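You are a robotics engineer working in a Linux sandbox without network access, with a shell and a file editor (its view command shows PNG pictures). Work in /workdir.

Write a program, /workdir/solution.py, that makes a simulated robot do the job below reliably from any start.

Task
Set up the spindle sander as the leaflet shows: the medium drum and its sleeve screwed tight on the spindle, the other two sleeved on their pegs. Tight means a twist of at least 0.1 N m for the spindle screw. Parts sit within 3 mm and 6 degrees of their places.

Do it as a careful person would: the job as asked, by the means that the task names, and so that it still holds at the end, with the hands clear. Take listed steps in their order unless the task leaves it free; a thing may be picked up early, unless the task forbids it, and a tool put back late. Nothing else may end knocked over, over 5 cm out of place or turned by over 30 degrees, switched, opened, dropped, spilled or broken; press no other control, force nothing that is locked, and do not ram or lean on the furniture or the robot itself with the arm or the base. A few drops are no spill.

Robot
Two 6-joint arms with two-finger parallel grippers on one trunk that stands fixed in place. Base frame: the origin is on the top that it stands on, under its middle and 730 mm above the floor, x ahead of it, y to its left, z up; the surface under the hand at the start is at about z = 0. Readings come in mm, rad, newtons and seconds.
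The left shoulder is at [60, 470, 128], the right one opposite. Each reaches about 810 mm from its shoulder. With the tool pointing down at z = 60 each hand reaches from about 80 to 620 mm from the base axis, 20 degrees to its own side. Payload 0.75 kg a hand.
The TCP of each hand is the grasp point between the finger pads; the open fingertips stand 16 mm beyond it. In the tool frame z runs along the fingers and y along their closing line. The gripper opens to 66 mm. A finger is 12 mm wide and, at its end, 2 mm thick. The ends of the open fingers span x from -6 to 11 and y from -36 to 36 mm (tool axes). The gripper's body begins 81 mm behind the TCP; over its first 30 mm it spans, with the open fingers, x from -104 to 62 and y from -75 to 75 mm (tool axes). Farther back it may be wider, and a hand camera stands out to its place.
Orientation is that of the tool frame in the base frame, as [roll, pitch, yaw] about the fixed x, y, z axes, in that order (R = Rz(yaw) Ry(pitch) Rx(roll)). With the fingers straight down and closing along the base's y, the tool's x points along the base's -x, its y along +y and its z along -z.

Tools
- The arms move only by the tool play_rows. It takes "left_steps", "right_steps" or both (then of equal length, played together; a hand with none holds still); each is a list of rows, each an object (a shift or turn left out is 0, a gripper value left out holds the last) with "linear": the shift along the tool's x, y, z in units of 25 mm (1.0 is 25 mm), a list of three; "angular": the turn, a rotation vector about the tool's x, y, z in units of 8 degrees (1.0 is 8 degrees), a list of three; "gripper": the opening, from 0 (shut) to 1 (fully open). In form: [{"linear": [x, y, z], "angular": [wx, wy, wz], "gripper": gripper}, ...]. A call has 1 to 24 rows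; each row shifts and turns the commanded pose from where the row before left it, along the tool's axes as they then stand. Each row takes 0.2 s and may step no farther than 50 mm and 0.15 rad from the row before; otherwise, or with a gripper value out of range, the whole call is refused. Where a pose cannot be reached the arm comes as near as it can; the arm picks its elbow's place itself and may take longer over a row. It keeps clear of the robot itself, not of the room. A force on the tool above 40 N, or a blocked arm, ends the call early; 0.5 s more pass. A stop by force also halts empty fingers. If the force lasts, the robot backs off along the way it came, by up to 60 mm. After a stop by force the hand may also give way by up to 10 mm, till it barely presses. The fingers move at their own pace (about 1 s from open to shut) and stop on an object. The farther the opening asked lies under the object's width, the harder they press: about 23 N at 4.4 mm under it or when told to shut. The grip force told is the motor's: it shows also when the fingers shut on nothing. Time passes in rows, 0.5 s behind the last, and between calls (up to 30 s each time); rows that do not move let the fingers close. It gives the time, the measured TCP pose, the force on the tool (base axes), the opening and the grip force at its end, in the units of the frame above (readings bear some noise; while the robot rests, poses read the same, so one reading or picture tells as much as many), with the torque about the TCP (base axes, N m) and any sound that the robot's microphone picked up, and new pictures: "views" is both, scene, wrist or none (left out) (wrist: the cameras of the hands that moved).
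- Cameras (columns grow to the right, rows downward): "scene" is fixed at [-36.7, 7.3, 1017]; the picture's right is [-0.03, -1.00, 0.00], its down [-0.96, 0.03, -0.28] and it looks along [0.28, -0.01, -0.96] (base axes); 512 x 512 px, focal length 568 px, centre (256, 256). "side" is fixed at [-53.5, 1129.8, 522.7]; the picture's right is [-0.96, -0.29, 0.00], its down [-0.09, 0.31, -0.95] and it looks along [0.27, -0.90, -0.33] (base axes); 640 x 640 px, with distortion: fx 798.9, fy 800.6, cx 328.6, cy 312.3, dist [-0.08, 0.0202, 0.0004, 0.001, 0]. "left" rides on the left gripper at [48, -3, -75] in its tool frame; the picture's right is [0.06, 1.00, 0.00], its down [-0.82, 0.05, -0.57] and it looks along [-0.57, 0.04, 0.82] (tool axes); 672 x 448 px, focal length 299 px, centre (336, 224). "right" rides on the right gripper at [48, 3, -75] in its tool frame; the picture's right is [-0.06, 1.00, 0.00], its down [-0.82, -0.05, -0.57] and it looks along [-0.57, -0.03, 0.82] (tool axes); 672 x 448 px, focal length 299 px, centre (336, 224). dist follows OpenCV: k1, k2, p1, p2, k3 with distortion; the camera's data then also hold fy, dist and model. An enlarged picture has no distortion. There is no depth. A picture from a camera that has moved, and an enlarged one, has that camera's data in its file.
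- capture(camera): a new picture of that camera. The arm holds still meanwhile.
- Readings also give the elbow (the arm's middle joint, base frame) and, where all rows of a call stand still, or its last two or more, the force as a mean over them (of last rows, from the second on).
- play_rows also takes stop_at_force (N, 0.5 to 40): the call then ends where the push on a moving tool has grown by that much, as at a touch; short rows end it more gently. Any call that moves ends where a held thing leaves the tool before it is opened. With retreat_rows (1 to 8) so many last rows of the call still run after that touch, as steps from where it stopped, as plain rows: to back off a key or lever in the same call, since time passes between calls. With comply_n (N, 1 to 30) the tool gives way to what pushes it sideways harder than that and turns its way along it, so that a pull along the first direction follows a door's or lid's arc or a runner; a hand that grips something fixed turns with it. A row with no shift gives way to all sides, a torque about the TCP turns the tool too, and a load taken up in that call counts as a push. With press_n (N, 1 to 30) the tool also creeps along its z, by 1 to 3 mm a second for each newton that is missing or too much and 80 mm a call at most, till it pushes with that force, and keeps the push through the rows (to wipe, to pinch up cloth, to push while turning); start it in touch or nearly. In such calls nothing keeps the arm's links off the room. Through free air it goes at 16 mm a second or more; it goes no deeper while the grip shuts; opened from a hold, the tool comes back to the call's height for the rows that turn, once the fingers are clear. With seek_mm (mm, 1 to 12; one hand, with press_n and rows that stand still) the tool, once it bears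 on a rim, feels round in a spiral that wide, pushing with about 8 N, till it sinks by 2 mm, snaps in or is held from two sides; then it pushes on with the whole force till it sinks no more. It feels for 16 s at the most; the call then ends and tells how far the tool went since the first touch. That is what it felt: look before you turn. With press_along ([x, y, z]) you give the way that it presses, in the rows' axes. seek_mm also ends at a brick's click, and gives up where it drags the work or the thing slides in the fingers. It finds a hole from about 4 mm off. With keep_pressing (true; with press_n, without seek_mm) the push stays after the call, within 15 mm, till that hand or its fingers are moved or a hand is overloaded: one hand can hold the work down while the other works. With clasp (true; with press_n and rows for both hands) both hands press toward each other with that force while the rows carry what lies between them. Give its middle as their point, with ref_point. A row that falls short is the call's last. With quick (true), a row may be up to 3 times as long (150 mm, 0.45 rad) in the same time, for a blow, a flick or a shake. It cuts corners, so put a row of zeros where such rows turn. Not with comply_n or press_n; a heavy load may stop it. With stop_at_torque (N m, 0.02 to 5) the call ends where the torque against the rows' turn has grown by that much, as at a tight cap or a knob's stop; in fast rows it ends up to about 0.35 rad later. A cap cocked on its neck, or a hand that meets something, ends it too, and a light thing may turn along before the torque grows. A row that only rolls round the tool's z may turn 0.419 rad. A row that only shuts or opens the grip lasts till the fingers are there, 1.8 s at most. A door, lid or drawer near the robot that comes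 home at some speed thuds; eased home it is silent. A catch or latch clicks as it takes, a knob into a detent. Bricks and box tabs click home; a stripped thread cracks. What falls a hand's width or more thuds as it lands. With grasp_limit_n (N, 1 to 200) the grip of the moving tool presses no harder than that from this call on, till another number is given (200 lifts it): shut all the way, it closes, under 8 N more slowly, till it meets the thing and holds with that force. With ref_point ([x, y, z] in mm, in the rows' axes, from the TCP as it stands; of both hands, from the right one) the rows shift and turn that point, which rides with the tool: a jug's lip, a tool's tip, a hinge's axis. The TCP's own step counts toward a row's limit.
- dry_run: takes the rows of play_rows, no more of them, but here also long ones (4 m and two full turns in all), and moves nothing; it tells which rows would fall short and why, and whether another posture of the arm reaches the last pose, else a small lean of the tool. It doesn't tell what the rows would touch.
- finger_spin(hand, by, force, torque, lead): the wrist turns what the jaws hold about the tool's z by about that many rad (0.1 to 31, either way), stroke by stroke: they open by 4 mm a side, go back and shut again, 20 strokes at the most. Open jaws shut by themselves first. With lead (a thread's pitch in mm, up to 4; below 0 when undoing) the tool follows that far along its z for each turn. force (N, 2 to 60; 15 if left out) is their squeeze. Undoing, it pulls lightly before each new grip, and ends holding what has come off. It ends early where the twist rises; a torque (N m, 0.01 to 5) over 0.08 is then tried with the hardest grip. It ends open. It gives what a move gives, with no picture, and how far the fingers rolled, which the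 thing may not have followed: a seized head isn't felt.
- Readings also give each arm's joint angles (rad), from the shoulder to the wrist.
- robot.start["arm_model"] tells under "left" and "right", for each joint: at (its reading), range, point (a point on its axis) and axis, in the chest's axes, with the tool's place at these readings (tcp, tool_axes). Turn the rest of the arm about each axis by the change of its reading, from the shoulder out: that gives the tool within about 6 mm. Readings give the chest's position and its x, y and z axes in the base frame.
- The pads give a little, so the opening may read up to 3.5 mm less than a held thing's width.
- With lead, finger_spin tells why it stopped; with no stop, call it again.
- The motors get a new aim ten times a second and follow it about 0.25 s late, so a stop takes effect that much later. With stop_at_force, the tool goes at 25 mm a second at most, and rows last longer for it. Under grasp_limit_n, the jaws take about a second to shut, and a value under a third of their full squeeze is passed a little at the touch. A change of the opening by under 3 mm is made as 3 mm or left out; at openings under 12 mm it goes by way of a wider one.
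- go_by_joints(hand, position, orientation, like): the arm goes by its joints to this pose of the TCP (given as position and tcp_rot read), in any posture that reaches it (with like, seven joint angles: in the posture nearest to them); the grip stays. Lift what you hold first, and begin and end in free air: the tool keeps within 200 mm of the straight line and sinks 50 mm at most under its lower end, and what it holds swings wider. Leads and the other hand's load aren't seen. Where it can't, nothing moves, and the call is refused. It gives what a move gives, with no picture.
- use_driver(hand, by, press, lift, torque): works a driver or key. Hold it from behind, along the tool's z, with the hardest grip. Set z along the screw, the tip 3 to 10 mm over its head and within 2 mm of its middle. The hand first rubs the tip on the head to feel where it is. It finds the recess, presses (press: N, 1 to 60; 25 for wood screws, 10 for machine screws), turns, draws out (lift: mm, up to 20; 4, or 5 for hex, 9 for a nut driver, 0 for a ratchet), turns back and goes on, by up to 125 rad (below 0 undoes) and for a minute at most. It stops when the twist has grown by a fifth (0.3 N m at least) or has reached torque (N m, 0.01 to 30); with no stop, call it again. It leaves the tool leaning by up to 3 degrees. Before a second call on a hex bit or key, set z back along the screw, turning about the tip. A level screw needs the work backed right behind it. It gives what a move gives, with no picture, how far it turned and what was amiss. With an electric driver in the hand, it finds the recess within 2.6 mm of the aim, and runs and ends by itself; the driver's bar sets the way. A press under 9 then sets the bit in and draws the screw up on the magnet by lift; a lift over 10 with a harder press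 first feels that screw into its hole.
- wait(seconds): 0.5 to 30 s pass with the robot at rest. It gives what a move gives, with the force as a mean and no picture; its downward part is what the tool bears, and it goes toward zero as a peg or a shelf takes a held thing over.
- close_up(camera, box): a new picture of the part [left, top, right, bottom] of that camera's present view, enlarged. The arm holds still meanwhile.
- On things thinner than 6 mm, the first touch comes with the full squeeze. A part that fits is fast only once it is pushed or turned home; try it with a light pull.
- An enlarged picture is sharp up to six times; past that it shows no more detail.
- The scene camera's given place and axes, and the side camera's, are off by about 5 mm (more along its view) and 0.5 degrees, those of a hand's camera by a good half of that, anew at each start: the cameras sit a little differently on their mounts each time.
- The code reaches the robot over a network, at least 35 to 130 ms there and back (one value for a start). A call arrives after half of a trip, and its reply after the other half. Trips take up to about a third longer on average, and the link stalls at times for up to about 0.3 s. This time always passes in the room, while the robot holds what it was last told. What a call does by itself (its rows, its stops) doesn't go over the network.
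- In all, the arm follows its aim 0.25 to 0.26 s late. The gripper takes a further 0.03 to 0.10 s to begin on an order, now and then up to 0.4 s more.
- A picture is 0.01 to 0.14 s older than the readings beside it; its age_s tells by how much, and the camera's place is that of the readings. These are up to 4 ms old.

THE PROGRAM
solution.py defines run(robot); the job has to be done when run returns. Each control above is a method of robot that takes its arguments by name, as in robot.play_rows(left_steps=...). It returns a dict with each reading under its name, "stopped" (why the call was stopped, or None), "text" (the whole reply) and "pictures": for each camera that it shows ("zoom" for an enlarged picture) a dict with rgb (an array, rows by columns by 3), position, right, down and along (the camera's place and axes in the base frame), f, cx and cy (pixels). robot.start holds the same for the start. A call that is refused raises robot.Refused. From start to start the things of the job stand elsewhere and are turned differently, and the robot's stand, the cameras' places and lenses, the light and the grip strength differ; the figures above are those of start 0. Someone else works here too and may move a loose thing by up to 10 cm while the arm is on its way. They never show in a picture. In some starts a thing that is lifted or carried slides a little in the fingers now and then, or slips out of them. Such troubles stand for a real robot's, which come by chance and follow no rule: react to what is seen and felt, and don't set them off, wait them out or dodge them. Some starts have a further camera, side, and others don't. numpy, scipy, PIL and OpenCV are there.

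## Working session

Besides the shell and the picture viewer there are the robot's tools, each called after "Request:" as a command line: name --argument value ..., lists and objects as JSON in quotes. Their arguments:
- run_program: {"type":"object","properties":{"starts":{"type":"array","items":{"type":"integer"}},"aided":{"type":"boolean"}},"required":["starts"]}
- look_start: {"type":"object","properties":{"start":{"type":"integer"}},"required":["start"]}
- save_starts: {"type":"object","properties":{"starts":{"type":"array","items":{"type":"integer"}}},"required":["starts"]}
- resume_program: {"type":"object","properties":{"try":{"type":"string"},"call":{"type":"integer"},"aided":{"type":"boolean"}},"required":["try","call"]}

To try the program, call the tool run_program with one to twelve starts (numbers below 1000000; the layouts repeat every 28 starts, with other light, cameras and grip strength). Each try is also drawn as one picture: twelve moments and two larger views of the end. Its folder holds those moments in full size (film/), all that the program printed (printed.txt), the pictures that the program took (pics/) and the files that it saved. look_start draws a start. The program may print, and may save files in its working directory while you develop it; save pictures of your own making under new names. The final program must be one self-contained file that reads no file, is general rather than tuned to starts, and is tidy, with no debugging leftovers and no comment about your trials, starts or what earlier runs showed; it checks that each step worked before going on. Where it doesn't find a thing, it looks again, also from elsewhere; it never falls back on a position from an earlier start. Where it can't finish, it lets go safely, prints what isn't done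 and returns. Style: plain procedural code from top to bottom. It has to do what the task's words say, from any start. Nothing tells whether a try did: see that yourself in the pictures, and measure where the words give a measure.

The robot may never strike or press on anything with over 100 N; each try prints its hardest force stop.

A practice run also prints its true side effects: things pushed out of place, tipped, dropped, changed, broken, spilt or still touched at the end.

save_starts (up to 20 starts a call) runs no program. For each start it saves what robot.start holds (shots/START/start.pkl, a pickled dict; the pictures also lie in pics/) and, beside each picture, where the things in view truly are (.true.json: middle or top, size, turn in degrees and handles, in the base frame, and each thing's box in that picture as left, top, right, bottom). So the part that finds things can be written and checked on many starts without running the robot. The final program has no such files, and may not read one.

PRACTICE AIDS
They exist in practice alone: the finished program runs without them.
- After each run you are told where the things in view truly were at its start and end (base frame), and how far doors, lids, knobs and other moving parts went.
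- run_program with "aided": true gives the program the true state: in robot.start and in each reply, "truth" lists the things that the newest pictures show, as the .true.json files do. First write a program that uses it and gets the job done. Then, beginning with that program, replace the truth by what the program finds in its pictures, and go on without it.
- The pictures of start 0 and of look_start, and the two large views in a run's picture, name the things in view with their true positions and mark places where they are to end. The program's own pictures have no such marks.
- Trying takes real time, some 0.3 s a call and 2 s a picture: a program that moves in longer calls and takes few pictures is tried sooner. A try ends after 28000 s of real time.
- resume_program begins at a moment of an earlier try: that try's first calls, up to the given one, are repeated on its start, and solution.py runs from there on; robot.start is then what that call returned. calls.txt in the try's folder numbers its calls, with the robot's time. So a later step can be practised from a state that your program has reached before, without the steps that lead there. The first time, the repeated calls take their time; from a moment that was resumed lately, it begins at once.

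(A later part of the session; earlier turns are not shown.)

```bash
cd /workdir && cat src/f_look.py src/g_survey.py
```

```text
# ---------------------------------------------------------------- looking through a hand's camera

def enlarged(robot, camera, whole, around=None, radius=0):
    """A picture free of distortion, enlarged to a ball given in the camera's frame if there is one."""
    size = np.array(whole.free.shape[::-1])
    half, middle = size / 2, size / 2
    if around is not None:
        half = half * np.clip(radius * whole.f / around[2] / half[1], 1 / 5.5, 1)
        middle = np.clip(project(whole, around), half, size - half)
    corners = np.r_[middle - half, middle + half].round().astype(int).tolist()
    return as_picture(robot.close_up(camera=camera, box=corners)['pictures']['zoom'])


def snap(arm, around=None, radius=0):
    """A picture from the hand's camera with the fingers masked."""
    pic = enlarged(arm.robot, arm.hand, arm.camera, around, radius)
    pic.view = tool_now(arm) @ arm.mount
    pic.bare = pic.free.copy()
    mask_fingers(pic, arm.mount, arm.width)
    return pic


def find_sander(cell, pic, expected, reach):
    """The sander's pose as a picture shows it, searched within reach pixels of the expected one, or None."""
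    def outline(eye):
        return sander_edges(eye, cell.fitted)

    guess = invert(pic.view) @ expected
    if reach > 40:
        turns = [(0, 0, a * DEG) for a in (-7, -3.5, 0, 3.5, 7)]
        guess = slide_outline(pic, variants(guess, np.zeros(3), (0.93, 1, 1.07), turns), outline, reach)
        guess = fit_outline(pic, guess, outline, [20, 20, 20, 0.08, 0.08, 0.08], (12, 10, 8, 6))[0]
    elif reach:
        guess = slide_outline(pic, [guess], outline, reach)
    pose, share, count = fit_outline(pic, guess, outline, [5, 5, 5] + [0.02 if reach > 40 else 0.005] * 3)
    log('  sander', show('sander', pic, [(pose, outline, True)] + ([(pic.held[1], lambda e: part_edges(pic.held[0], e), False)] if pic.held else [])), round(share, 2), count, (pic.view @ pose)[:3, 3] - expected[:3, 3], turn_vector((pic.view @ pose)[:3, :3] @ expected[:3, :3].T) / DEG)  #DBG
    return pic.view @ pose if share > 0.55 and count > 30 else None


def fit_mount(arm, pic):
    """How far the camera sits off its nominal mount, in six numbers, from the fingers' outline, or None."""
    bare = Record(**{**vars(pic), 'free': pic.bare, 'maps': None})
    edges, tip = finger_edges(arm.width), frame(origin=FINGER_TIP)
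    edges[:, :3] -= FINGER_TIP
    guess = slide_outline(bare, [invert(nominal_mount(arm.hand)) @ tip], lambda eye: edges, 20)
    pose, share, _ = fit_outline(bare, guess, lambda eye: edges, [4, 4, 4, 0.008, 0.008, 0.008], (8, 6, 4, 3, 2))
    if share < .85: log('  mount', show('mount', bare, [(pose, lambda eye: edges, True)]), round(share, 2), (tip @ invert(pose))[:3, 3])  #DBG
    step = invert(nominal_mount(arm.hand)) @ tip @ invert(pose)
    return np.r_[step[:3, 3], turn_vector(step[:3, :3])] if share > 0.6 else None


def calibration_poses(cell, arm, count):
    """Tool poses that show the sander from well apart."""
    solids, shape, choices = solids_of(cell, arm), hand_shape(FULL_OPENING), []
    middle = carry(cell.sander, [30, 0, 0])
    for heading in heading_from(arm.hand, middle) + np.arange(-120, 121, 20) * DEG:
        for slant in np.array([12, 25, 38, 50, 58]) * DEG:
            axes = pointing_down(heading, slant - 35 * DEG)
            eye = middle + 235 * np.array([-np.cos(heading) * np.tan(slant), -np.sin(heading) * np.tan(slant), 1])
            q = joints_of(arm.hand, frame(axes, eye - axes @ arm.mount[:3, 3]))
            if joint_room(q) > 0.05 and clearance(solids, arm.hand, q, shape) > 40:
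                choices.append((slant, q))
    steep = max(40 * DEG, min(slant for slant, _ in choices) + 10 * DEG)
    choices = [q for slant, q in choices if slant < steep]
    chosen = [min(choices, key=lambda q: abs(q[5]) + abs(q[3]))]
    while len(chosen) < count:
        chosen.append(max(choices, key=lambda q: min(np.linalg.norm((q - c) * [2, 2, 2, 2, 2, 1]) for c in chosen)))
    return [tool_of(arm.hand, q) for q in chosen[:1] + sorted(chosen[1:], key=lambda q: q[5])]


def solve_calibration(cell, views, mounts, start):
    """The joint offsets, camera mounts and sander pose that best explain the views taken so far."""
    doubt = np.r_[OFFSET_DOUBT, MOUNT_DOUBT, OFFSET_DOUBT, MOUNT_DOUBT, SANDER_DOUBT]

    def apply(x):
        for arm, part in zip(cell.arms, (x * doubt)[:18].reshape(2, 9)):
            arm.offsets = part[:6]
            arm.mount = frame(turn(part[6:]), FINGER_TIP - turn(part[6:]) @ FINGER_TIP) @ mounts[arm.hand]
        cell.sander = start @ nudge((x * doubt)[18:])

    def residuals(x):
        apply(x)
        errors = [invert(cell.sander) @ tool_of(arm.hand, q + arm.offsets) @ arm.mount @ seen for arm, q, seen in views]
        return np.concatenate([x] + [np.r_[e[:3, 3] / 0.8, turn_vector(e[:3, :3]) / 0.005] for e in errors])

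    found = least_squares(residuals, np.zeros(24), loss='soft_l1', f_scale=2, ftol=1e-4)
    apply(found.x)
    if len(views) in (5, 10): log('  calib', (found.x * doubt)[:18] / DEG, cell.sander[:3, 3], cell.sander[:2, 2] / DEG, 'worst', np.abs(found.fun[24:]).reshape(-1, 6).max(1))  #DBG


def calibrate(cell):
    """Looks at the sander with each hand. Returns whether both saw it often enough."""
    views, mounts, start = [], {arm.hand: arm.mount for arm in cell.arms}, cell.sander
    for arm in cell.arms[::-1]:
        steps, seen = [], 0
        for goal in calibration_poses(cell, arm, 5):
            travel(cell, arm, goal, FULL_OPENING)
            pic = snap(arm)
            steps += [step for step in [fit_mount(arm, pic)] if step is not None]
            sander = find_sander(cell, pic, cell.sander, 90 if seen < 2 else 44)
            if steps:
                mounts[arm.hand] = nominal_mount(arm.hand) @ nudge(np.median(steps, axis=0))
            if sander is not None:
                seen += 1
                views.append((arm, arm.q, invert(pic.view) @ sander))
                solve_calibration(cell, views, mounts, start)
        park(cell, arm)
        if seen < 2:
            return False
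    return True


def fit_part(pic, name, guess, doubt, reach, width=None):
    """A part's pose in the camera's frame and the share of its outline that fits, searched within reach mm.

    With a width, the part is the one in the fingers, which squeeze a soft part out of round.
    """
    part, held = PARTS[name], width is None
    middle = np.array([0, 0, part.h / 2])
    oval = np.array([1, 1 if held or part.h < 30 else min(1, (width + PAD_GIVE) / 2 / part.r), 1])

    def outline(eye):
        return part_edges(name, eye / oval + middle) * np.tile(oval, 2) - np.r_[middle, 0, 0, 0]

    DBG.outline = lambda e: outline(e - middle) + np.r_[middle, 0, 0, 0]  #DBG
    pose = guess @ frame(origin=middle)
    depth = max(pose[2, 3], 40)
    turns = [np.zeros(3)] + [np.eye(3)[axis] * share * doubt[3 + axis] for axis in (0, 1)
                             for share in (-1, -0.5, 0.5, 1) if doubt[3 + axis] > 0.05]
    scales = 1 + np.linspace(-1, 1, 3) * min(reach, doubt[2], 6) / depth
    pose = slide_outline(pic, variants(pose, np.zeros(3), scales, turns), outline,
                         int(np.clip(reach * pic.f / depth, 4, 70)), held)
    first = np.clip(1.5 * pic.f / depth, 4, 10)
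    pose, share, _ = fit_outline(pic, pose, outline, doubt, (first, 0.7 * first, 0.5 * first, 2, 2), held)
    for step in (0.03, 0.015):
        scales = 1 + np.array([-step, step]) * min(1, doubt[2] / 4)
        tries = [fit_outline(pic, slide_outline(pic, [other], outline, 6, held), outline, doubt, (3, 2, 2), held)[:2]
                 for other in variants(pose, np.zeros(3), scales)]
        pose, share = max([(pose, share + 0.02)] + tries, key=lambda found: found[1])
    return pose @ frame(origin=-middle), min(share, 1)


def find_part(arm, name, expected, reach):
    """A loose part's pose from a close look at where it is expected, or None."""
    part = PARTS[name]
    middle = carry(invert(tool_now(arm) @ arm.mount) @ expected, [0, 0, part.h / 2])
    pic = snap(arm, middle, np.hypot(part.r, part.h / 2) + reach + 6)
    slant = abs(expected[2, 2])
    doubt = [reach / 2 + 2] * 3 + ([0.01, 0.01] if slant > 0.97 else [0.12, 0.1 if slant > 0.3 else 0.02]) + [0.001]
    pose, share = fit_part(pic, name, invert(pic.view) @ expected, doubt, reach)
    log('  part', name, show('part', pic, [(pose, lambda e: part_edges(name, e), True)]), round(share, 2), carry(pic.view @ pose, [0, 0, part.h / 2]), carry(pic.view @ pose, [0, 0, part.h / 2]) - carry(expected, [0, 0, part.h / 2]), (pic.view @ pose)[:3, 2])  #DBG
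    return pic.view @ pose if share > 0.55 else None


def measure_grasp(arm):
    """Measures from a close look how the held part sits in the fingers. Returns whether it was seen there."""
    name, part = arm.held, PARTS[arm.held]
    guess = invert(arm.mount) @ arm.grasp
    pic = snap(arm, carry(guess, [0, 0, part.h * 0.6]), np.hypot(part.r, part.h / 2) + 8)
    for doubt, reach in (([1.5, 0.4, 1.5, 0.01, 0.015, 0.001], 3), ([5, 0.4, 5, 0.01, 0.2, 0.001], 14)):
        pose, share = fit_part(pic, name, guess, doubt, reach, arm.width)
        log('  held', name, show('held', pic, [(pose, DBG.outline, False)]), round(share, 2), (invert(guess) @ pose)[:3, 3], turn_vector((invert(guess) @ pose)[:3, :3]) / DEG, 'y', carry(arm.mount @ pose, [0, 0, PARTS[name].grip])[1].round(2))  #DBG
        if share > 0.5:
            arm.grasp = arm.mount @ pose
            return True
    return False


def grasp_unchanged(arm, pic):
    """Whether a picture shows the held part where it was measured."""
    known = invert(arm.mount) @ arm.grasp
    pose, share = fit_part(pic, arm.held, known, [1, 0.4, 1, 0.01, 0.03, 0.001], 3, arm.width)
    ends = [[0, 0, 0], [0, 0, PARTS[arm.held].h]]
    moved = np.abs(project(pic, carry(pose, ends)) - project(pic, carry(known, ends))).max()
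    if not (share > 0.45 and moved < 1.8): log('  changed', round(share, 2), round(moved, 1))  #DBG
    return share > 0.45 and moved < 1.8


# ---------------------------------------------------------------- mapping the bench with the scene camera

def bench_picture(robot, whole):
    """The work area in one sharp picture, joined from enlarged tiles of the scene camera's view."""
    side, back = len(whole.free), invert(whole.view)
    area = project(whole, carry(back, corners_of(slab(frame(origin=BENCH_MIDDLE), WORK_HALF, 0, 90))))
    low, high = np.clip(area.min(0), 0, side), np.clip(area.max(0), 0, side)
    counts = np.ceil((high - low) / (TILE * whole.f / carry(back, BENCH_MIDDLE)[2]) - 0.2).astype(int)
    step = int(min(np.ceil(((high - low) / counts).max()), side // counts.max()))
    origin = np.clip(np.round((low + high - step * counts) / 2), 0, side - step * counts).astype(int)
    hull, tiles = cv2.convexHull(area.astype(np.float32)), {}
    for column, row in np.ndindex(*counts):
        corner = origin + step * np.array([column, row])
        if cv2.pointPolygonTest(hull, (corner + step / 2).tolist(), True) > -0.4 * step:
            reply = robot.close_up(camera='scene', box=np.r_[corner, corner + step].tolist())
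            tiles[column, row] = reply['pictures']['zoom']
    (column, row), first = next(iter(tiles.items()))
    size = len(first['rgb'])
    rgb, taken = np.zeros((counts[1] * size, counts[0] * size, 3), np.uint8), np.zeros(counts[::-1], bool)
    for (i, j), tile in tiles.items():
        rgb[j * size:(j + 1) * size, i * size:(i + 1) * size], taken[j, i] = tile['rgb'], True
    pic = as_picture(dict(first, rgb=rgb, cx=first['cx'] + column * size, cy=first['cy'] + row * size))
    pic.free &= cv2.erode(np.kron(taken, np.ones((size, size), np.uint8)), np.ones((9, 9), np.uint8)) > 0
    return pic


def from_above(pic, middle, half, grain):
    """A picture as taken from the same place looking straight down: half mm round a point, grain mm a pixel."""
    eye, axes = pic.view[:3, 3], np.array([[0, -1, 0], [-1, 0, 0], [0, 0, -1.0]])
    size = (2 * np.broadcast_to(half, 2)[::-1] / grain).astype(int)
    f, centre = (eye[2] - middle[2]) / grain, (size - 1) / 2 - ((middle - eye) @ axes)[:2] / grain
    rays = np.dstack([(np.stack(np.meshgrid(*map(np.arange, size)), -1) - centre) / f, np.ones(size[::-1])])
    pixels = np.clip(project(pic, rays @ axes.T @ pic.view[:3, :3]), -9, 9999).astype(np.float32)
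    coarser = grain * pic.f / np.linalg.norm(middle - eye)
    image = sample(cv2.GaussianBlur(pic.image, (0, 0), 0.45 * coarser) if coarser > 1.6 else pic.image, pixels)
    free = cv2.erode(cv2.remap(pic.free.view(np.uint8), pixels, None, cv2.INTER_NEAREST), np.ones((5, 5)), borderValue=0)
    view = Record(image=image, f=f, centre=centre, view=frame(axes, eye), free=free > 0, held=None, maps=None)
    view.rgb = np.clip(image, 0, 255).astype(np.uint8)  #DBG
    return view


def silhouette(pic, points):
    """Which pixels the hull of these points covers."""
    mask = np.zeros(pic.free.shape, np.uint8)
    pixels = np.clip(project(pic, carry(invert(pic.view), points)), -9999, 9999)
    return cv2.fillConvexPoly(mask, cv2.convexHull(pixels.round().astype(np.int32)), 1) > 0


def corners_of(solid, margin=0):
    """Points whose hull is a box or cylinder, grown by a margin."""
    pose, half, is_round = solid
    plan = circle_edges([0, 0, 0], 1, 20)[:, :2] if is_round else [(-1, -1), (-1, 1), (1, -1), (1, 1)]
    return carry(pose, np.array([(x, y, z) for x, y in plan for z in (-1, 1)]) * (half + margin))


def tints(pic, grain):
    """Brightness, redness and yellowness of each pixel against its surroundings, as logarithms."""
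    logs = np.log(pic.image + 3) @ np.float32([[1 / 3, 1, 0], [1 / 3, -1, 1], [1 / 3, 0, -1]])
    weight = pic.free.astype(np.float32)
    for _ in range(2):
        around = [cv2.blur(cv2.blur(layer, (int(90 / grain),) * 2), (int(90 / grain),) * 2)
                  for layer in (logs * weight[..., None], weight)]
        found = logs - around[0] / (around[1][..., None] + 1e-4)
        weight = pic.free / (1 + np.square(found / np.float32([0.3, 0.1, 0.1])).sum(2) ** 2)
    return found


def peaks(pic, strength, spread, count):
    """Directions from the camera to the highest points of a map, smoothed over so many pixels."""
    smooth = cv2.GaussianBlur(strength * pic.free, (0, 0), spread)
    tops = (smooth == cv2.dilate(smooth, np.ones((2 * int(spread) + 3,) * 2))) & (smooth > 0.1 * smooth.max())
    pixels = np.argwhere(tops)[np.argsort(-smooth[tops])[:count], ::-1]
    return np.c_[(pixels - pic.centre) / pic.f, np.ones(len(pixels))] @ pic.view[:3, :3].T


def at_level(pic, ray, level):
    return pic.view[:3, 3] + ray * (level - pic.view[2, 3]) / ray[2]


def match(pic, guesses, outline, reach, doubt):
    """The pose in the base frame that fits best, starting from the guesses, and its share of the outline."""
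    pose = slide_outline(pic, [invert(pic.view) @ guess for guess in guesses], outline, reach)
    pose, share, _ = fit_outline(pic, pose, outline, doubt)
    return pic.view @ pose, share


def spot_sander(cell, pic):
    """The sander's pose, searched all over a picture, or None."""
    def outline(eye):
        return sander_edges(eye, cell.fitted)

    top, square = from_above(pic, BENCH_MIDDLE + SANDER_LEVEL * UP, WORK_HALF, 4), rectangle_edges(0, [82.5, 82.5], 8)
    found = [(None, 0.55)]
    for x, y in np.ndindex(2, 5):
        guesses = [invert(top.view) @ frame(about_z(a * DEG), (230 + 200 * x, 200 * y - 400, SANDER_LEVEL))
                   for a in range(0, 90, 5)]
        place = (top.view @ slide_outline(top, guesses, lambda eye: square, 28))[:3, 3]
        guesses = [frame(about_z(a * DEG), place) for a in range(0, 360, 4)]
        found.append(match(from_above(pic, place, 230, 1.6), guesses, outline, 8, [9, 9, 12, 0.04, 0.04, 0.05]))
    pose = max(found, key=lambda choice: choice[1])[0]
    log('sander', np.sort([s for _, s in found])[::-1][:3])  #DBG
    if pose is None:
        return None
    pose = match(from_above(pic, pose[:3, 3], 230, 0.7), [pose], outline, 2, [4, 4, 10, 0.04, 0.04, 0.02])[0]
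    return frame(pose[:3, :3], at_level(pic, pose[:3, 3] - pic.view[:3, 3], SANDER_LEVEL))


def spot_board(cell, pic):
    """The poses of the board and of the leaflet behind it. The leaflet's is None if it does not show."""
    top = from_above(pic, BENCH_MIDDLE + BOARD_TOP * UP, np.add(WORK_HALF, 60), 2)
    mask_solids(top, sander_solids(cell))
    guesses = [frame(about_z(a * DEG), BENCH_MIDDLE + BOARD_TOP * UP) for a in np.arange(-12, 12.1, 0.75)]
    board, share = match(top, guesses, board_edges, 80, [9, 9, 9, 0.006, 0.006, 0.02])
    log('board', round(share, 2))  #DBG
    if share < 0.45:
        return None, None
    board = frame(about_z(np.arctan2(board[1, 0], board[0, 0])), at_level(pic, board[:3, 3] - pic.view[:3, 3], BOARD_TOP))
    guesses = [board @ frame(about_z(a * DEG), (LEAFLET_FOOT, y, -BOARD_TOP))
               for a in range(-10, 11) for y in range(-240, 241, 40)]
    leaflet, share = match(top, guesses, leaflet_edges, 16, [9, 9, 4, 0.006, 0.02, 0.02])
    log('leaflet', round(share, 2))  #DBG
    return board, leaflet if share > 0.5 else None


def mask_solids(pic, solids, margin=3):
    for solid in solids:
        corners = corners_of(solid, margin)
        pic.free &= ~silhouette(pic, np.minimum(corners, [np.inf, np.inf, min(pic.view[2, 3] - 20, 280)]))


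def floor_under(cell, name, place):
    """The level of what a part would rest on at a place."""
    x, y, _ = carry(invert(cell.board), place)
    if name in STANDS and np.hypot(*np.subtract((x, y), STANDS[name][:2])) < 20:
        return BOARD_TOP + STANDS[name][2]
    return BOARD_TOP * (abs(x) < BOARD_HALF[0] and abs(y) < BOARD_HALF[1])


def resting(name, place, floor, heading=0.0, tilt=0.0):
    """A part's pose with its middle over a place, its axis tilted toward a heading, touching the floor."""
    axes = about_z(heading) @ about_y(tilt)
    pose = frame(axes, place - axes[:, 2] * PARTS[name].h / 2)
    return shifted(pose, (floor - foot_level(name, pose)) * UP)


def stances(cell, pic, name, ray):
    """The ways in which a part could rest on a line of sight, in groups of like ones."""
    part, place = PARTS[name], at_level(pic, ray, BOARD_TOP + 5)
    floor = floor_under(cell, name, place)
    if name == 'screw':
        groups = [[(floor, heading, SCREW_TILT) for heading in HEADINGS]]
    elif part.h > 30:
        groups = [[(floor, 0, 0)], [(floor, heading, np.pi / 2) for heading in np.arange(0, 180, 10) * DEG]]
    else:
        groups = [[(floor, 0, 0)]]
        local = carry(invert(cell.board), place)[:2]
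        for axis in np.flatnonzero(np.abs(np.abs(local) - BOARD_HALF) < part.r):
            outward = cell.board[:2, axis] * np.sign(local[axis])
            groups.append([(0, np.arctan2(outward[1], outward[0]), tilt * DEG) for tilt in (20, 30, 40, 50)])
    levels = [[resting(name, np.zeros(3), *stance) for stance in group] for group in groups]
    return [[shifted(pose, at_level(pic, ray, middle_of(name, pose)[2]) * [1, 1, 0]) for pose in group]
            for group in levels]


def colour_fit(pic, likeness, name, pose):
    """How much more of its colour there is on a part's outline than just outside it."""
    part = PARTS[name]
    pieces = [(SHANK_RADIUS, 0, SHANK_LENGTH), (part.r, SHANK_LENGTH, part.h)] if name == 'screw' else [(part.r, 0, part.h)]
    inner, whole, outer = (np.any([silhouette(pic, corners_of(cylinder(pose, *piece), margin)) for piece in pieces], 0)
                           for margin in (0, 1.5, 6))
    inner &= ~np.all([silhouette(pic, corners_of(cylinder(pose, part.bore, z, z))) for z in (0, part.h)], 0)
    return (likeness[inner & pic.free].sum() / (inner.sum() + 1)
            - likeness[outer & ~whole & pic.free].sum() / ((outer & ~whole).sum() + 1))


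def spot_parts(cell, pic, names, least=0.18):
    """The poses of those of the named parts that a picture shows with at least that score."""
    top = from_above(pic, BENCH_MIDDLE + 30 * UP, WORK_HALF, 1.2)
    fixed = sander_solids(cell) + fixed_solids(cell)
    mask_solids(top, fixed)
    for arm in cell.arms:
        if tool_now(arm)[2, 3] < pic.view[2, 3] - 300:
            top.free &= ~silhouette(top, carry(tool_now(arm), 1.1 * hand_shape(FULL_OPENING)[:, :3]))
    tint, choices = tints(top, 1.2), []
    for name in names:
        part = PARTS[name]
        usual, spread = np.float32(COLOURS[part.colour])
        likeness = np.exp(-0.5 * np.square((tint - usual) / spread).sum(2))
        for ray in peaks(top, likeness, 0.6 * part.r + 1, 12 if name == 'screw' else 6):
            near = from_above(pic, at_level(top, ray, 30), part.h / 2 + part.r + 35, 0.35 if name == 'screw' else 0.6)
            mask_solids(near, fixed)
            for guesses in stances(cell, top, name, ray):
                doubt = [5, 5, 1, 0.002, 0.002, 0.002] if guesses[0][2, 2] > 0.99 else [1, 5, 5, 0.1, 0.02, 0.002]
                pose, share = match(near, guesses, lambda eye: part_edges(name, eye), 24, doubt)
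                misses = sum(np.linalg.norm(middle_of(name, pose) - place) < 20 for place in cell.misses[name])
                choices.append((0.7 ** misses * share * max(colour_fit(top, likeness, name, pose), 0) ** 0.5, name, pose))
                DBG.more[id(pose)] = share, colour_fit(top, likeness, name, pose)  #DBG
    found = {}
    DBG.choices, DBG.top = choices, top  #DBG
    for score, name, pose in sorted(choices, key=lambda choice: -choice[0]):
        apart = [np.linalg.norm(middle_of(name, pose) - middle_of(other, known)) > PARTS[other].r
                 for other, known in found.items()]
        if score > least and name not in found and all(apart):
            found[name] = pose
    return found


def loose_names(cell):
    return [name for name in PARTS if name not in cell.fitted and all(arm.held != name for arm in cell.arms)]


def survey(cell):
    """Parks the arms and maps the bench anew. Returns whether the sander and the board are known."""
    for arm in cell.arms:
        park(cell, arm)
    pic = bench_picture(cell.robot, cell.camera)
    savepic(pic, 'bench%d.pkl' % DBG.t)  #DBG
    pic.view = shifted(pic.view, cell.scene_shift)
    sander = spot_sander(cell, pic)
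    if sander is not None and not (cell.mapped and np.abs(carry(invert(cell.sander) @ sander, [[0, 0, 0], [99, 0, 0]])
                                                          - [[0, 0, 0], [99, 0, 0]]).max() < 7):
        log('sander at', sander[:3, 3], sander[:2, 2] / DEG)  #DBG
        cell.sander = sander
    if sander is not None and not cell.mapped:
        board, cell.leaflet = spot_board(cell, pic)
        if board is not None:
            cell.board, cell.mapped = board, True
    if cell.mapped:
        cell.parts = spot_parts(cell, pic, loose_names(cell))
        log('survey', DBG.t, *['%s %s' % (n, np.r_[middle_of(n, p), p[2, 2] * 100].round()) for n, p in cell.parts.items()])  #DBG
    return cell.mapped
```

```bash
cd /workdir && cat src/h_plan.py src/i_work.py; for f in dev/dbg.py dev/x4.py dev/x6.py dev/res.py dev/tr.py dev/lib.py dev/ed.py build.py lg; do echo "#### $f"; cat $f; done
```

```text
# ---------------------------------------------------------------- choosing a hand and a grasp

def grasp_pose(name, lean):
    """The tool's pose in a part's frame when it holds the part at that lean."""
    axes = pointing_down(0, lean)
    return frame(axes, PARTS[name].grip * UP - axes @ PARTS[name].pad)


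def tip_level(tool):
    """The height of the fingertips' lower corner, for a tool whose closing line is level."""
    return carry(tool, FINGER_TIP + [[-5, 0, 0], [5, 0, 0]])[:, 2].min()


def foot_level(name, pose):
    """The height of a part's lowest point."""
    part, slant = PARTS[name], np.hypot(*pose[:2, 2])
    rims = [(0, SHANK_RADIUS), (SHANK_LENGTH, part.r)] if name == 'screw' else [(0, part.r), (part.h, part.r)]
    return min(pose[2, 3] + z * pose[2, 2] - radius * slant for z, radius in rims)


def off_the_ground(name, pose, tool):
    """A grasp raised so that the fingertips stay above what the part lies on."""
    floor = foot_level(name, pose)
    if name == 'washer' and abs(floor - BOARD_TOP - STANDS[name][2]) < 4:
        floor = BOARD_TOP
    return shifted(tool, max(0, floor + 0.3 - tip_level(tool)) * UP)


def opening_for(name):
    return min(FULL_OPENING, 2 * PARTS[name].r + 18)


def release_level(name, grasp):
    """The level on the sander at which a part is let go."""
    return max(PARTS[name].seat[2], PARTS[name].stop - tip_level(invert(grasp)))


def pose_cost(solids, hand, tool, heights, shape):
    """How awkward the poses at these heights above a tool pose are; infinite if one cannot be taken."""
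    joints = [joints_of(hand, shifted(tool, height * UP)) for height in heights]
    room = min(joint_room(q) for q in joints)
    if room < 0.02:
        return np.inf
    gaps = np.min([room_to(solids, hand, q, shape) for q in joints], axis=0)
    gaps[:SURFACES, :FINGER_END_POINTS] = np.inf
    gaps = gaps.min(1)
    if gaps.min() < 0:
        return np.inf
    return 0.3 / (min(room, 0.5) + 0.05) + (8 / (gaps[gaps < 30] + 2) - 0.25).sum() + 0.1 * abs(joints[0][5])


def best_pick(solids, hand, name, pose, lean):
    """The cost, the part's pose and the tool's pose of the best way to take a part at that lean."""
    part, shape = PARTS[name], hand_shape(opening_for(name))
    ends = [pose] if name in ('screw', 'clamp disc') else [pose, pose @ frame(about_y(np.pi), part.h * UP)]
    choices = [(np.inf, None, None)]
    for end in ends:
        downhill = np.arctan2(-end[2, 1], -end[2, 0])
        for heading in HEADINGS if end[2, 2] > 0.97 else (downhill, downhill + np.pi):
            turned = end @ frame(about_z(heading))
            tool = off_the_ground(name, turned, turned @ grasp_pose(name, lean))
            if tool[2, 2] < -np.cos(52 * DEG):
                cost = pose_cost(solids, hand, tool, (0, 25, 60), shape) + 2 * (1 + tool[2, 2])
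                choices.append((cost + 1.0 * (headroom(hand, tool) < 90), turned, tool))
    return min(choices, key=lambda choice: choice[0])


def headroom(hand, tool):
    """How far the tool can rise straight up from a pose, up to 100 mm."""
    return next((h for h in range(100, 0, -10) if joint_room(joints_of(hand, shifted(tool, h * UP))) > 0), 0)


def best_seat(cell, solids, hand, name, grasp):
    """The cost and the held part's pose of the best heading at which to fit it."""
    part, shape = PARTS[name], hand_shape(2 * PARTS[name].r + 5)
    level = release_level(name, grasp)
    heights = np.linspace(0, max(part.entry + 35 - level, 50), 3)
    seats = [seat_pose(cell.sander, name, level) @ frame(about_z(heading)) for heading in HEADINGS]
    choices = [(pose_cost(solids, hand, seat @ invert(grasp), heights, shape), seat) for seat in seats]
    return min(choices, key=lambda choice: choice[0])


def fitting_leans(name):
    """The leans at which a part may be fitted, each with its cost. At these the camera sees its lower end."""
    if name == 'screw':
        return [(lean * DEG, abs(lean + 50) / 10) for lean in (-58, -54, -50, -46, -42)]
    if PARTS[name].h > 30:
        return [(lean * DEG, abs(lean) / 12) for lean in (-30, 0, 8, 15, 22, 30)]
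    return [(lean * DEG, abs(lean) / 7) for lean in (-30, -22, -15, -8, 0, 8, 15, 22, 30)]


def plan_fitting(cell, name, pose):
    """The cheapest way to take a part from a pose straight to its seat; the cost is infinite if there is none."""
    best = Record(cost=np.inf)
    for arm in cell.arms:
        solids = solids_of(cell, but=name)
        for lean, cost in sorted(fitting_leans(name), key=lambda choice: choice[1]):
            if cost + 1 > best.cost:
                break
            pick_cost, turned, tool = best_pick(solids, arm.hand, name, pose, lean)
            if cost + pick_cost < best.cost:
                cost += pick_cost + best_seat(cell, solids, arm.hand, name, invert(grasp_pose(name, lean)))[0]
                if cost < best.cost:
                    best = Record(cost=cost, arm=arm, pose=turned, tool=tool, lean=lean, spot=None)
    return best


# ---------------------------------------------------------------- picking and fitting

def miss_of(arm, goal, point):
    """The way from a point of the tool to where the goal pose has it."""
    return carry(goal, point) - carry(tool_now(arm), point)


def sink(arm, goal, point, axis=UP, push=5):
    """Lowers the tool along an axis to a pose or till it pushes with that force. Returns how far it stays short."""
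    free = arm.force @ axis
    beyond = max(-2.5, (goal - tool_aimed(arm))[:3, 3] @ axis)
    for step in range(10):
        if not go_straight(arm, shifted(goal, -beyond * axis), 6):
            break
        short = -miss_of(arm, goal, point) @ axis
        log('   sink', round(beyond, 1), round(short, 1), arm.force)  #DBG
        if short < 0.7 or arm.force @ axis - free > push or beyond > 12:
            break
        lag = arm.aim - arm.trim - arm.q
        arm.trim = arm.trim + 0.35 * np.clip(lag, -0.012, 0.012) * [0, 1, 0, 0, 0, 0]
        beyond += np.clip(0.4 * short, 1, 3)
    return -miss_of(arm, goal, point) @ axis


def rise(arm, height, axis=UP, step=12):
    """Lifts the tool along an axis, as far as the arm reaches. Returns whether the move ran to its end."""
    tool = tool_aimed(arm)
    return go_straight(arm, shifted(tool, min(height, max(headroom(arm.hand, tool), 10)) * axis), step)


def holding(arm, name):
    return -5 < arm.width - 2 * PARTS[name].r < 2


def shift_of(name, old, new):
    """How far a part's ends have moved between two poses."""
    ends = [[0, 0, 0], [0, 0, max(PARTS[name].h, PARTS[name].r)]]
    a, b = carry(old, ends), carry(new, ends)
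    return min(np.linalg.norm(a - other, axis=1).max() for other in ([b, b[::-1]] if PARTS[name].h > 30 else [b]))


def look_over(cell, arm, name):
    """Updates the map from a hand's camera. Returns how far things round the named part stood off it, or None."""
    seen = spot_parts(cell, snap(arm), loose_names(cell), 0.45)
    part, expected = PARTS[name], seen.pop(name, cell.parts[name])
    middle = carry(invert(tool_now(arm) @ arm.mount), middle_of(name, expected))
    pic = snap(arm, middle, np.hypot(part.r, part.h / 2) + 45)
    seen.update(spot_parts(cell, pic, [name], 0.25))
    log('  over', show('over', pic, [(invert(pic.view) @ seen.get(name, expected), lambda e: part_edges(name, e), True)]), np.sort([c[0] for c in DBG.choices])[::-1][:3], {n: round(shift_of(n, cell.parts[n], p)) for n, p in seen.items() if n in cell.parts})  #DBG
    shifts = [shift_of(other, cell.parts[other], pose) if other in cell.parts else np.inf for other, pose in seen.items()
              if np.linalg.norm(pose[:3, 3] - expected[:3, 3]) < 130]
    cell.parts.update(seen)
    return max(shifts) if name in seen else None


def approach(cell, name):
    """Brings a hand over a part. Returns the plan for it, or None if the part is not where the map has it."""
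    for attempt in range(4):
        plan = plan_fitting(cell, name, cell.parts[name])
        log('plan', name, round(plan.cost, 1), plan.arm.hand, round(plan.lean / DEG), DBG.t)  #DBG
        for other in cell.arms:
            if other is not plan.arm:
                park(cell, other)
        travel(cell, plan.arm, shifted(plan.tool, headroom(plan.arm.hand, plan.tool) * UP), FULL_OPENING)
        shift = look_over(cell, plan.arm, name)
        if shift is None:
            return None
        if shift < 5:
            break
    return plan


def pick(cell, arm, name, pose, tool):
    """Takes a part with the planned grasp. Returns whether the hand holds it, lifted."""
    part = PARTS[name]
    top = carry(pose, [[0, 0, 0], [0, 0, part.h]])[:, 2].max() + part.r * np.hypot(*pose[:2, 2])
    hover = top + 9 - tip_level(tool)
    grasp, leeway = invert(pose) @ tool, [1.0, 2.0] if name == 'screw' else [2.0, min(2.0, 31.2 - part.r)]
    for height, reach in ((hover + 25, 9), (hover, 4)):
        come_down(arm, shifted(tool, min(height, headroom(arm.hand, tool)) * UP), 0.9)
        pose = find_part(arm, name, pose, reach)
        if pose is None:
            rise(arm, 100)
            return False
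        tool = off_the_ground(name, pose, pose @ grasp)
    set_opening(arm, opening_for(name))
    for attempt in range(6):
        miss = miss_of(arm, tool, part.pad) * [1, 1, 0]
        log('  pick miss', miss[:2], (miss_of(arm, tool, part.pad)[2] + hover).round(1))  #DBG
        if abs(miss @ tool[:3, 1]) < leeway[1] and np.linalg.norm(np.cross(miss, tool[:3, 1])) < leeway[0]:
            break
        come_down(arm, shifted(tool, hover * UP))
    short = sink(arm, tool, part.pad)
    log('  at grasp', miss_of(arm, tool, part.pad), arm.force, DBG.t)  #DBG
    if short < 3:
        set_opening(arm, 0, grasp_limit_n=part.squeeze)
        log('  width', arm.width - 2 * part.r, DBG.reply[arm.hand + '_gripper_force'])  #DBG
        if holding(arm, name):
            arm.held, arm.grasp = name, invert(tool_now(arm)) @ pose
            arm.grasp = frame(about_y(np.arctan2(arm.grasp[0, 2], arm.grasp[2, 2])), arm.grasp[:3, 3] * [1, 0, 1])
            del cell.parts[name]
            if rise(arm, 100) and holding(arm, name):
                return True
    arm.held = None
    set_opening(arm, opening_for(name))
    rise(arm, 100)
    return False


def tool_for(arm, seat):
    """The tool's pose that puts the held part on a seat while turning it as little as can be."""
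    axes = tool_aimed(arm)[:3, :3] @ arm.grasp[:3, :3]
    return frame(swing(axes[:, 2], seat[:3, 2]) @ axes, seat[:3, 3]) @ invert(arm.grasp)


def sight(cell, arm, sander, reach):
    """From one picture, the held part's place in the fingers and the sander's pose; None if either is unclear."""
    pic = snap(arm)
    if not (holding(arm, arm.held) and (grasp_unchanged(arm, pic) or measure_grasp(arm))):
        return None
    pic.held = arm.held, invert(arm.mount) @ arm.grasp
    return find_sander(cell, pic, sander, reach)


def held_on(arm, sander, name):
    """The held part's pose over its seat, with heights counted as on the sander."""
    return invert(seat_pose(sander, name, 0)) @ tool_now(arm) @ arm.grasp


def fit_on(cell, arm, name):
    """Carries the held part to its seat and lets it go there. Returns whether it went on."""
    part = PARTS[name]
    measure_grasp(arm)
    cost, seat = best_seat(cell, solids_of(cell, but=name), arm.hand, name, arm.grasp)
    axis, sander = cell.sander[:3, 2], cell.sander
    above = shifted(seat, (part.entry + 35 - release_level(name, arm.grasp)) * axis) @ invert(arm.grasp)
    if not travel(cell, arm, above):
        return False
    for height, gain, reach in ((20, 1.0, 24), (9, 0.8, 6)):
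        come_down(arm, tool_for(arm, seat_pose(sander, name, part.entry + height)), gain)
        sander = sight(cell, arm, sander, reach)
        if sander is None:
            return False
    for attempt in range(14):
        come_down(arm, tool_for(arm, seat_pose(sander, name, part.entry + 4.5)), 0.6)
        sander = sight(cell, arm, sander, 0)
        if sander is None:
            return False
        over = held_on(arm, sander, name)
        log(' hover', over[:3, 3] - part.entry * UP, over[:2, 2] / DEG, arm.force)  #DBG
        if np.hypot(*over[:2, 3]) > 0.7 + 0.05 * attempt:
            continue
        level = max(release_level(name, arm.grasp), part.entry - 6)
        sink(arm, tool_for(arm, seat_pose(sander, name, level)), arm.grasp[:3, 3], axis)
        sander = sight(cell, arm, sander, 0)
        if sander is None:
            return False
        over = held_on(arm, sander, name)
        log(' entered', over[:3, 3] - part.entry * UP, over[:2, 2] / DEG, arm.force)  #DBG
        if over[2, 3] < min(level + 2.5, part.entry - 2):
            break
    else:
        return False
    goal = tool_for(arm, seat_pose(sander, name, release_level(name, arm.grasp)))
    if over[2, 3] > release_level(name, arm.grasp) + 10:
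        go_straight(arm, shifted(goal, 6 * axis), 5, stop_at_force=20)
    short = sink(arm, goal, arm.grasp[:3, 3], axis)
    over = held_on(arm, sander, name)
    log(' down', round(short, 1), over[:3, 3] - part.seat[2] * UP, over[:2, 2] / DEG, arm.force)  #DBG
    set_opening(arm, 2 * part.r + 6)
    arm.held = None
    cell.fitted.append(name)
    rise(arm, max(part.entry, part.seat[2] + part.h) + 25 - carry(invert(sander) @ tool_now(arm), FINGER_TIP)[2], axis)
    return True


def tighten(cell):
    """Turns the screw in from above. Returns whether it is tight."""
    solids, shape = solids_of(cell, but='screw'), hand_shape(20)
    choices = []
    for arm in cell.arms:
        for heading in HEADINGS:
            tool = seat_pose(cell.sander, 'screw') @ frame(pointing_down(heading), (0, 0, 20 + 16.2 + 1))
            choices.append((pose_cost(solids, arm.hand, tool, (0, 20, 45), shape) + abs(joints_of(arm.hand, tool)[5]), arm, tool))
    cost, arm, tool = min(choices, key=lambda choice: choice[0])
    log('===== tighten', arm.hand, round(cost, 1))  #DBG
    for other in cell.arms:
        if other is not arm:
            park(cell, other)
    grasp, sander, axis = invert(cell.sander) @ tool, cell.sander, cell.sander[:3, 2]
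    travel(cell, arm, shifted(tool, 60 * axis), 40)
    for height, reach in ((40, 24), (28, 4), (28, 0)):
        come_down(arm, shifted(sander @ grasp, height * axis), 0.9)
        sander = find_sander(cell, snap(arm), sander, reach)
    guess = invert(tool_now(arm) @ arm.mount) @ seat_pose(sander, 'screw', 66)
    pic = snap(arm, carry(guess, [0, 0, 15]), 30)
    pose, share = fit_part(pic, 'screw', guess, [1, 1, 6, 0.05, 0.05, 0.001], 8)
    screw = invert(sander) @ pic.view @ pose
    log(' screw', show('screw', pic, [(pose, lambda e: part_edges('screw', e), True)]), share, screw[:3, 3], screw[:2, 2] / DEG)  #DBG
    level = screw[2, 3] - PARTS['screw'].seat[2]
    set_opening(arm, 22)
    log(sink(arm, shifted(sander @ grasp, (level - 1) * axis), FINGER_TIP * UP, axis), miss_of(arm, shifted(sander @ grasp, (level - 1) * axis), FINGER_TIP * UP))
    for k in range(5):
        reply = cell.robot.finger_spin(hand=arm.hand, by=31, force=15, torque=0.15, lead=1.0)
        take_readings(arm, reply)
        log(reply['text'][:900], [k for k in reply], (invert(sander) @ tool_now(arm))[:3, 3], arm.q - arm.aim + arm.trim)
        show('spin', snap(arm), [])
        if reply['stopped']:
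            break
    return True
#### dev/dbg.py


def overlay(pic, items, scale=1):
    im = cv2.resize(np.clip(255 * (pic.rgb / 255.) ** 0.75, 0, 255).astype(np.uint8), None, fx=scale, fy=scale, interpolation=cv2.INTER_CUBIC)
    for k, (pose, outline, held) in enumerate(items):
        e = visible_edges(pic, pose, outline, held)
        for u in project(pic, carry(pose, e[:, :3])):
            cv2.circle(im, (int(((u[0] + .5) * scale - .5) * 16), int(((u[1] + .5) * scale - .5) * 16)), 14, [(0, 255, 255), (255, 0, 255), (0, 255, 0)][k % 3], -1, cv2.LINE_AA, 4)
    return im


DBG = Record(n=0, verbose=False, keep=True, more={})
import builtins


def log(*a):
    with open('log.txt', 'a') as f: builtins.print(*a, file=f)

np.set_printoptions(precision=2, suppress=True, linewidth=170)


def savepic(pic, f):
    import pickle
    pickle.dump(('bench', Record(f=pic.f, centre=pic.centre, view=pic.view, held=None, png=cv2.imencode('.png', pic.rgb)[1], free=np.packbits(pic.free)), []), open(f, 'wb'))


def show(tag, pic, items):
    DBG.n += 1
    cv2.imwrite('d%03d_%s.jpg' % (DBG.n, tag.replace(' ', '_')), overlay(pic, items)[..., ::-1], [cv2.IMWRITE_JPEG_QUALITY, 90])
    if items and DBG.keep:
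        import pickle
        pickle.dump((tag, Record(f=pic.f, centre=pic.centre, view=pic.view, held=pic.held, png=cv2.imencode('.png', pic.rgb)[1], free=np.packbits(pic.free)), [i[0] for i in items]), open('d%03d.pkl' % DBG.n, 'wb'))
    return DBG.n
#### dev/x4.py
import pickle
class Counter:
    def __init__(s, r): s.r = r; s.n = 0; s.start = r.start; s.Refused = r.Refused
    def __getattr__(s, k):
        def f(**kw):
            s.n += 1; return getattr(s.r, k)(**kw)
        return f
def dump(cell, name):
    pickle.dump((cell.robot.n, Record(**{**vars(cell), 'robot': None, 'arms': [Record(**{**vars(a), 'robot': None}) for a in cell.arms]})), open(name.replace(' ', '_') + '.pkl', 'wb'))
    log('dump', name, 'call', cell.robot.n)
def load(robot, f):
    robot.n, cell = pickle.load(open(f, 'rb')); cell.robot = robot
    for a in cell.arms: a.robot = robot
    return cell
def run(robot):
    robot = Counter(robot)
    if RESUME: cell = load(robot, RESUME)
    else:
        cell = new_cell(robot); truth_survey(cell, robot.start['truth'])
        for arm in cell.arms: park(cell, arm)
        log(calibrate(cell), DBG.t)
    for name in list(PARTS)[:6]:
        if name in cell.fitted: continue
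        for k in range(2):
            plan = plan_fitting(cell, name, cell.parts[name]); arm = plan.arm
            log('=====', name, round(plan.cost, 1), arm.hand, round(plan.lean / DEG))
            for o in cell.arms:
                if o is not arm: park(cell, o)
            if pick(cell, arm, name, plan.pose, plan.tool): break
            park(cell, arm); S = cell.sander; truth_survey(cell, robot.capture(camera='scene')['truth']); cell.sander = S
        else: print('no pick', name); return
        dump(cell, name + ' held')
        if not fit_on(cell, arm, name): print('no fit', name); return
        set_opening(arm, 66); pic = snap(arm); S = find_sander(cell, pic, cell.sander, 20); p = PARTS[name]
        M = invert(pic.view) @ seat_pose(cell.sander if S is None else S, name)
        z = snap(arm, carry(M, [0, 0, p.h * .6]), np.hypot(p.r, p.h / 2) + 6); show('after', z, [(M, lambda e: part_edges(name, e), True)])
        dump(cell, name)
#### dev/x6.py
import pickle
class Counter:
    def __init__(s, r): s.r = r; s.n = 0; s.start = r.start; s.Refused = r.Refused
    def __getattr__(s, k):
        def f(**kw):
            s.n += 1; return getattr(s.r, k)(**kw)
        return f
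def dump(cell, name):
    pickle.dump((cell.robot.n, Record(**{**vars(cell), 'robot': None, 'arms': [Record(**{**vars(a), 'robot': None}) for a in cell.arms]})), open(name.replace(' ', '_') + '.pkl', 'wb'))
    log('dump', name, 'call', cell.robot.n)
def load(robot, f):
    robot.n, cell = pickle.load(open(f, 'rb')); cell.robot = robot
    for a in cell.arms: a.robot = robot
    return cell
def run(robot):
    robot = Counter(robot); cell = load(robot, RESUME); DBG.t=robot.start['t']
    cell.parts={n:p for n,p in cell.parts.items() if p is not None}; cell.leaflet=None; cell.misses={n:[] for n in PARTS}; cell.scene_shift=np.zeros(3); cell.mapped=False
    cell.camera=as_picture(robot.capture(camera='scene')['pictures']['scene']); S=cell.sander; log('====='); survey(cell); cell.sander=S
    name='screw'
    plan=approach(cell,name); arm=plan.arm
    if not pick(cell, arm, name, plan.pose, plan.tool): print('no pick'); return
    dump(cell, name + ' held')
    if not fit_on(cell, arm, name): print('no fit', name); return
    dump(cell, name)
    tighten(cell)
#### dev/res.py
RESUME='/workdir/runs/016_start0/clamp_disc.pkl'
#### dev/tr.py
TN={'washer':'bottom washer','medium drum':'medium rubber drum','medium sleeve':'medium sanding sleeve','throat ring':'throat ring','clamp disc':'clamp disc','screw':'spindle screw','large drum':'large rubber drum','small drum':'small rubber drum','large sleeve':'large sanding sleeve','small sleeve':'small sanding sleeve'}
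def new_cell(robot):
    return Record(robot=robot, arms=[new_arm(robot, h) for h in HANDS], fitted=[], parts={})
def truth_survey(cell, truth):
    T = {t['name']: t for t in truth}; s = T['spindle sander']
    R = about_z(s['yaw'] * DEG); cell.sander = frame(R, np.array(s['centre']) - R @ [47.5, 0, 0])
    b = T.get('spindle sander board')
    if b: cell.board = frame(about_z((b['yaw'] + 90) * DEG), b['centre'])
    for n, p in PARTS.items():
        if TN[n] in T:
            t = T[TN[n]]; R = about_z(t['yaw'] * DEG) @ about_y(t['tilt'] * DEG)
            cell.parts[n] = frame(R, np.array(t['centre']) - R @ [0, 0, p.h / 2])
def save_scene(cell):
    import pickle
    told = cell.robot.start['pictures']['scene']; out = []
    full = as_picture(told)
    c = project(full, carry(invert(full.view) @ cell.board, [(x, y, z) for x in (-260, 260) for y in (-470, 470) for z in (0, 80)]))
    lo, hi = np.clip(c.min(0), 0, 512), np.clip(c.max(0), 0, 512)
    out.append(cell.robot.close_up(camera='scene', box=[0, 0, 512, 512])['pictures']['zoom'])
    pickle.dump((cell.robot.start.get('truth'), out), open('scene.pkl', 'wb'))
#### dev/lib.py
import glob,pickle,sys,json; sys.path.insert(0,"/workdir")
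for f in sorted(glob.glob('/workdir/src/*.py'))+['/workdir/dev/dbg.py']: exec(compile(open(f).read(),f,'exec'))
def grid(ims,n,w=None):
    if w: ims=[cv2.resize(i,(w,w*i.shape[0]//i.shape[1]),interpolation=cv2.INTER_AREA) for i in ims]
    H=max(i.shape[0] for i in ims); W=max(i.shape[1] for i in ims)
    ims=[np.pad(i,((0,H-i.shape[0]),(0,W-i.shape[1]),(0,0))) for i in ims]
    ims=ims+[ims[0]*0]*(-len(ims)%n)
    cv2.imwrite('/workdir/v/m.png',np.vstack([np.hstack(ims[i:i+n]) for i in range(0,len(ims),n)])[...,::-1])
TN={'washer':'bottom washer','medium drum':'medium rubber drum','medium sleeve':'medium sanding sleeve','throat ring':'throat ring','clamp disc':'clamp disc','screw':'spindle screw','large drum':'large rubber drum','small drum':'small rubber drum','large sleeve':'large sanding sleeve','small sleeve':'small sanding sleeve'}
def loadpic(f):
    tag,p,poses=pickle.load(open(f,'rb'))
    rgb=cv2.imdecode(p.png,1)
    pic=as_picture(dict(rgb=rgb,right=p.view[:3,0],down=p.view[:3,1],along=p.view[:3,2],position=p.view[:3,3],f=p.f,cx=p.centre[0]+.5,cy=p.centre[1]+.5))
    pic.bare=pic.free.copy(); pic.free=np.unpackbits(p.free)[:rgb.shape[0]*rgb.shape[1]].reshape(rgb.shape[:2]).astype(bool); pic.held=p.held
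    return pic,poses
def sub(f,a,b,c=1):
    s=open(f).read(); assert a in s,(f,a); open(f,'w').write(s.replace(a,b,c))
#### dev/ed.py
def sub(f,a,b,c=1):
    f='/workdir/'+f; s=open(f).read(); assert a in s,(f,a); open(f,'w').write(s.replace(a,b,c))
def setfn(f,name,text):
    """replace (or append) a top-level function"""
    import re
    f='/workdir/'+f; s=open(f).read(); m=re.search(r'^def %s\(.*?(?=^\n\n(?:def |# ---)|\Z)'%name,s,re.S|re.M); text=text.strip('\n')+'\n'
    s=s[:m.start()]+text+s[m.end():] if m else s+'\n\n'+text
    open(f,'w').write(s)
#### build.py
# usage: build.py final | build.py [extra files]  -> solution.py
import sys,glob
src=''.join(open(f).read() for f in sorted(glob.glob('/workdir/src/*.py')))
if sys.argv[1:]==['final']:
    src=''.join(l for l in src.splitlines(True) if '#DBG' not in l)
else:
    src+=open('/workdir/dev/dbg.py').read()+''.join('\n\n'+open(f).read() for f in sys.argv[1:])
compile(src,'solution.py','exec')
open('/workdir/solution.py','w').write(src); print(len(src.splitlines()),'lines')
#### lg
#!/bin/bash
# lg [rundir] : last run's log from the first part on
d=${1:-$(ls -d /workdir/runs/* | tail -1)}; sed -n '/=====/,$p' $d/log.txt | sed 's/  */ /g; s/\[ /[/g; s/ \]/]/g'
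```

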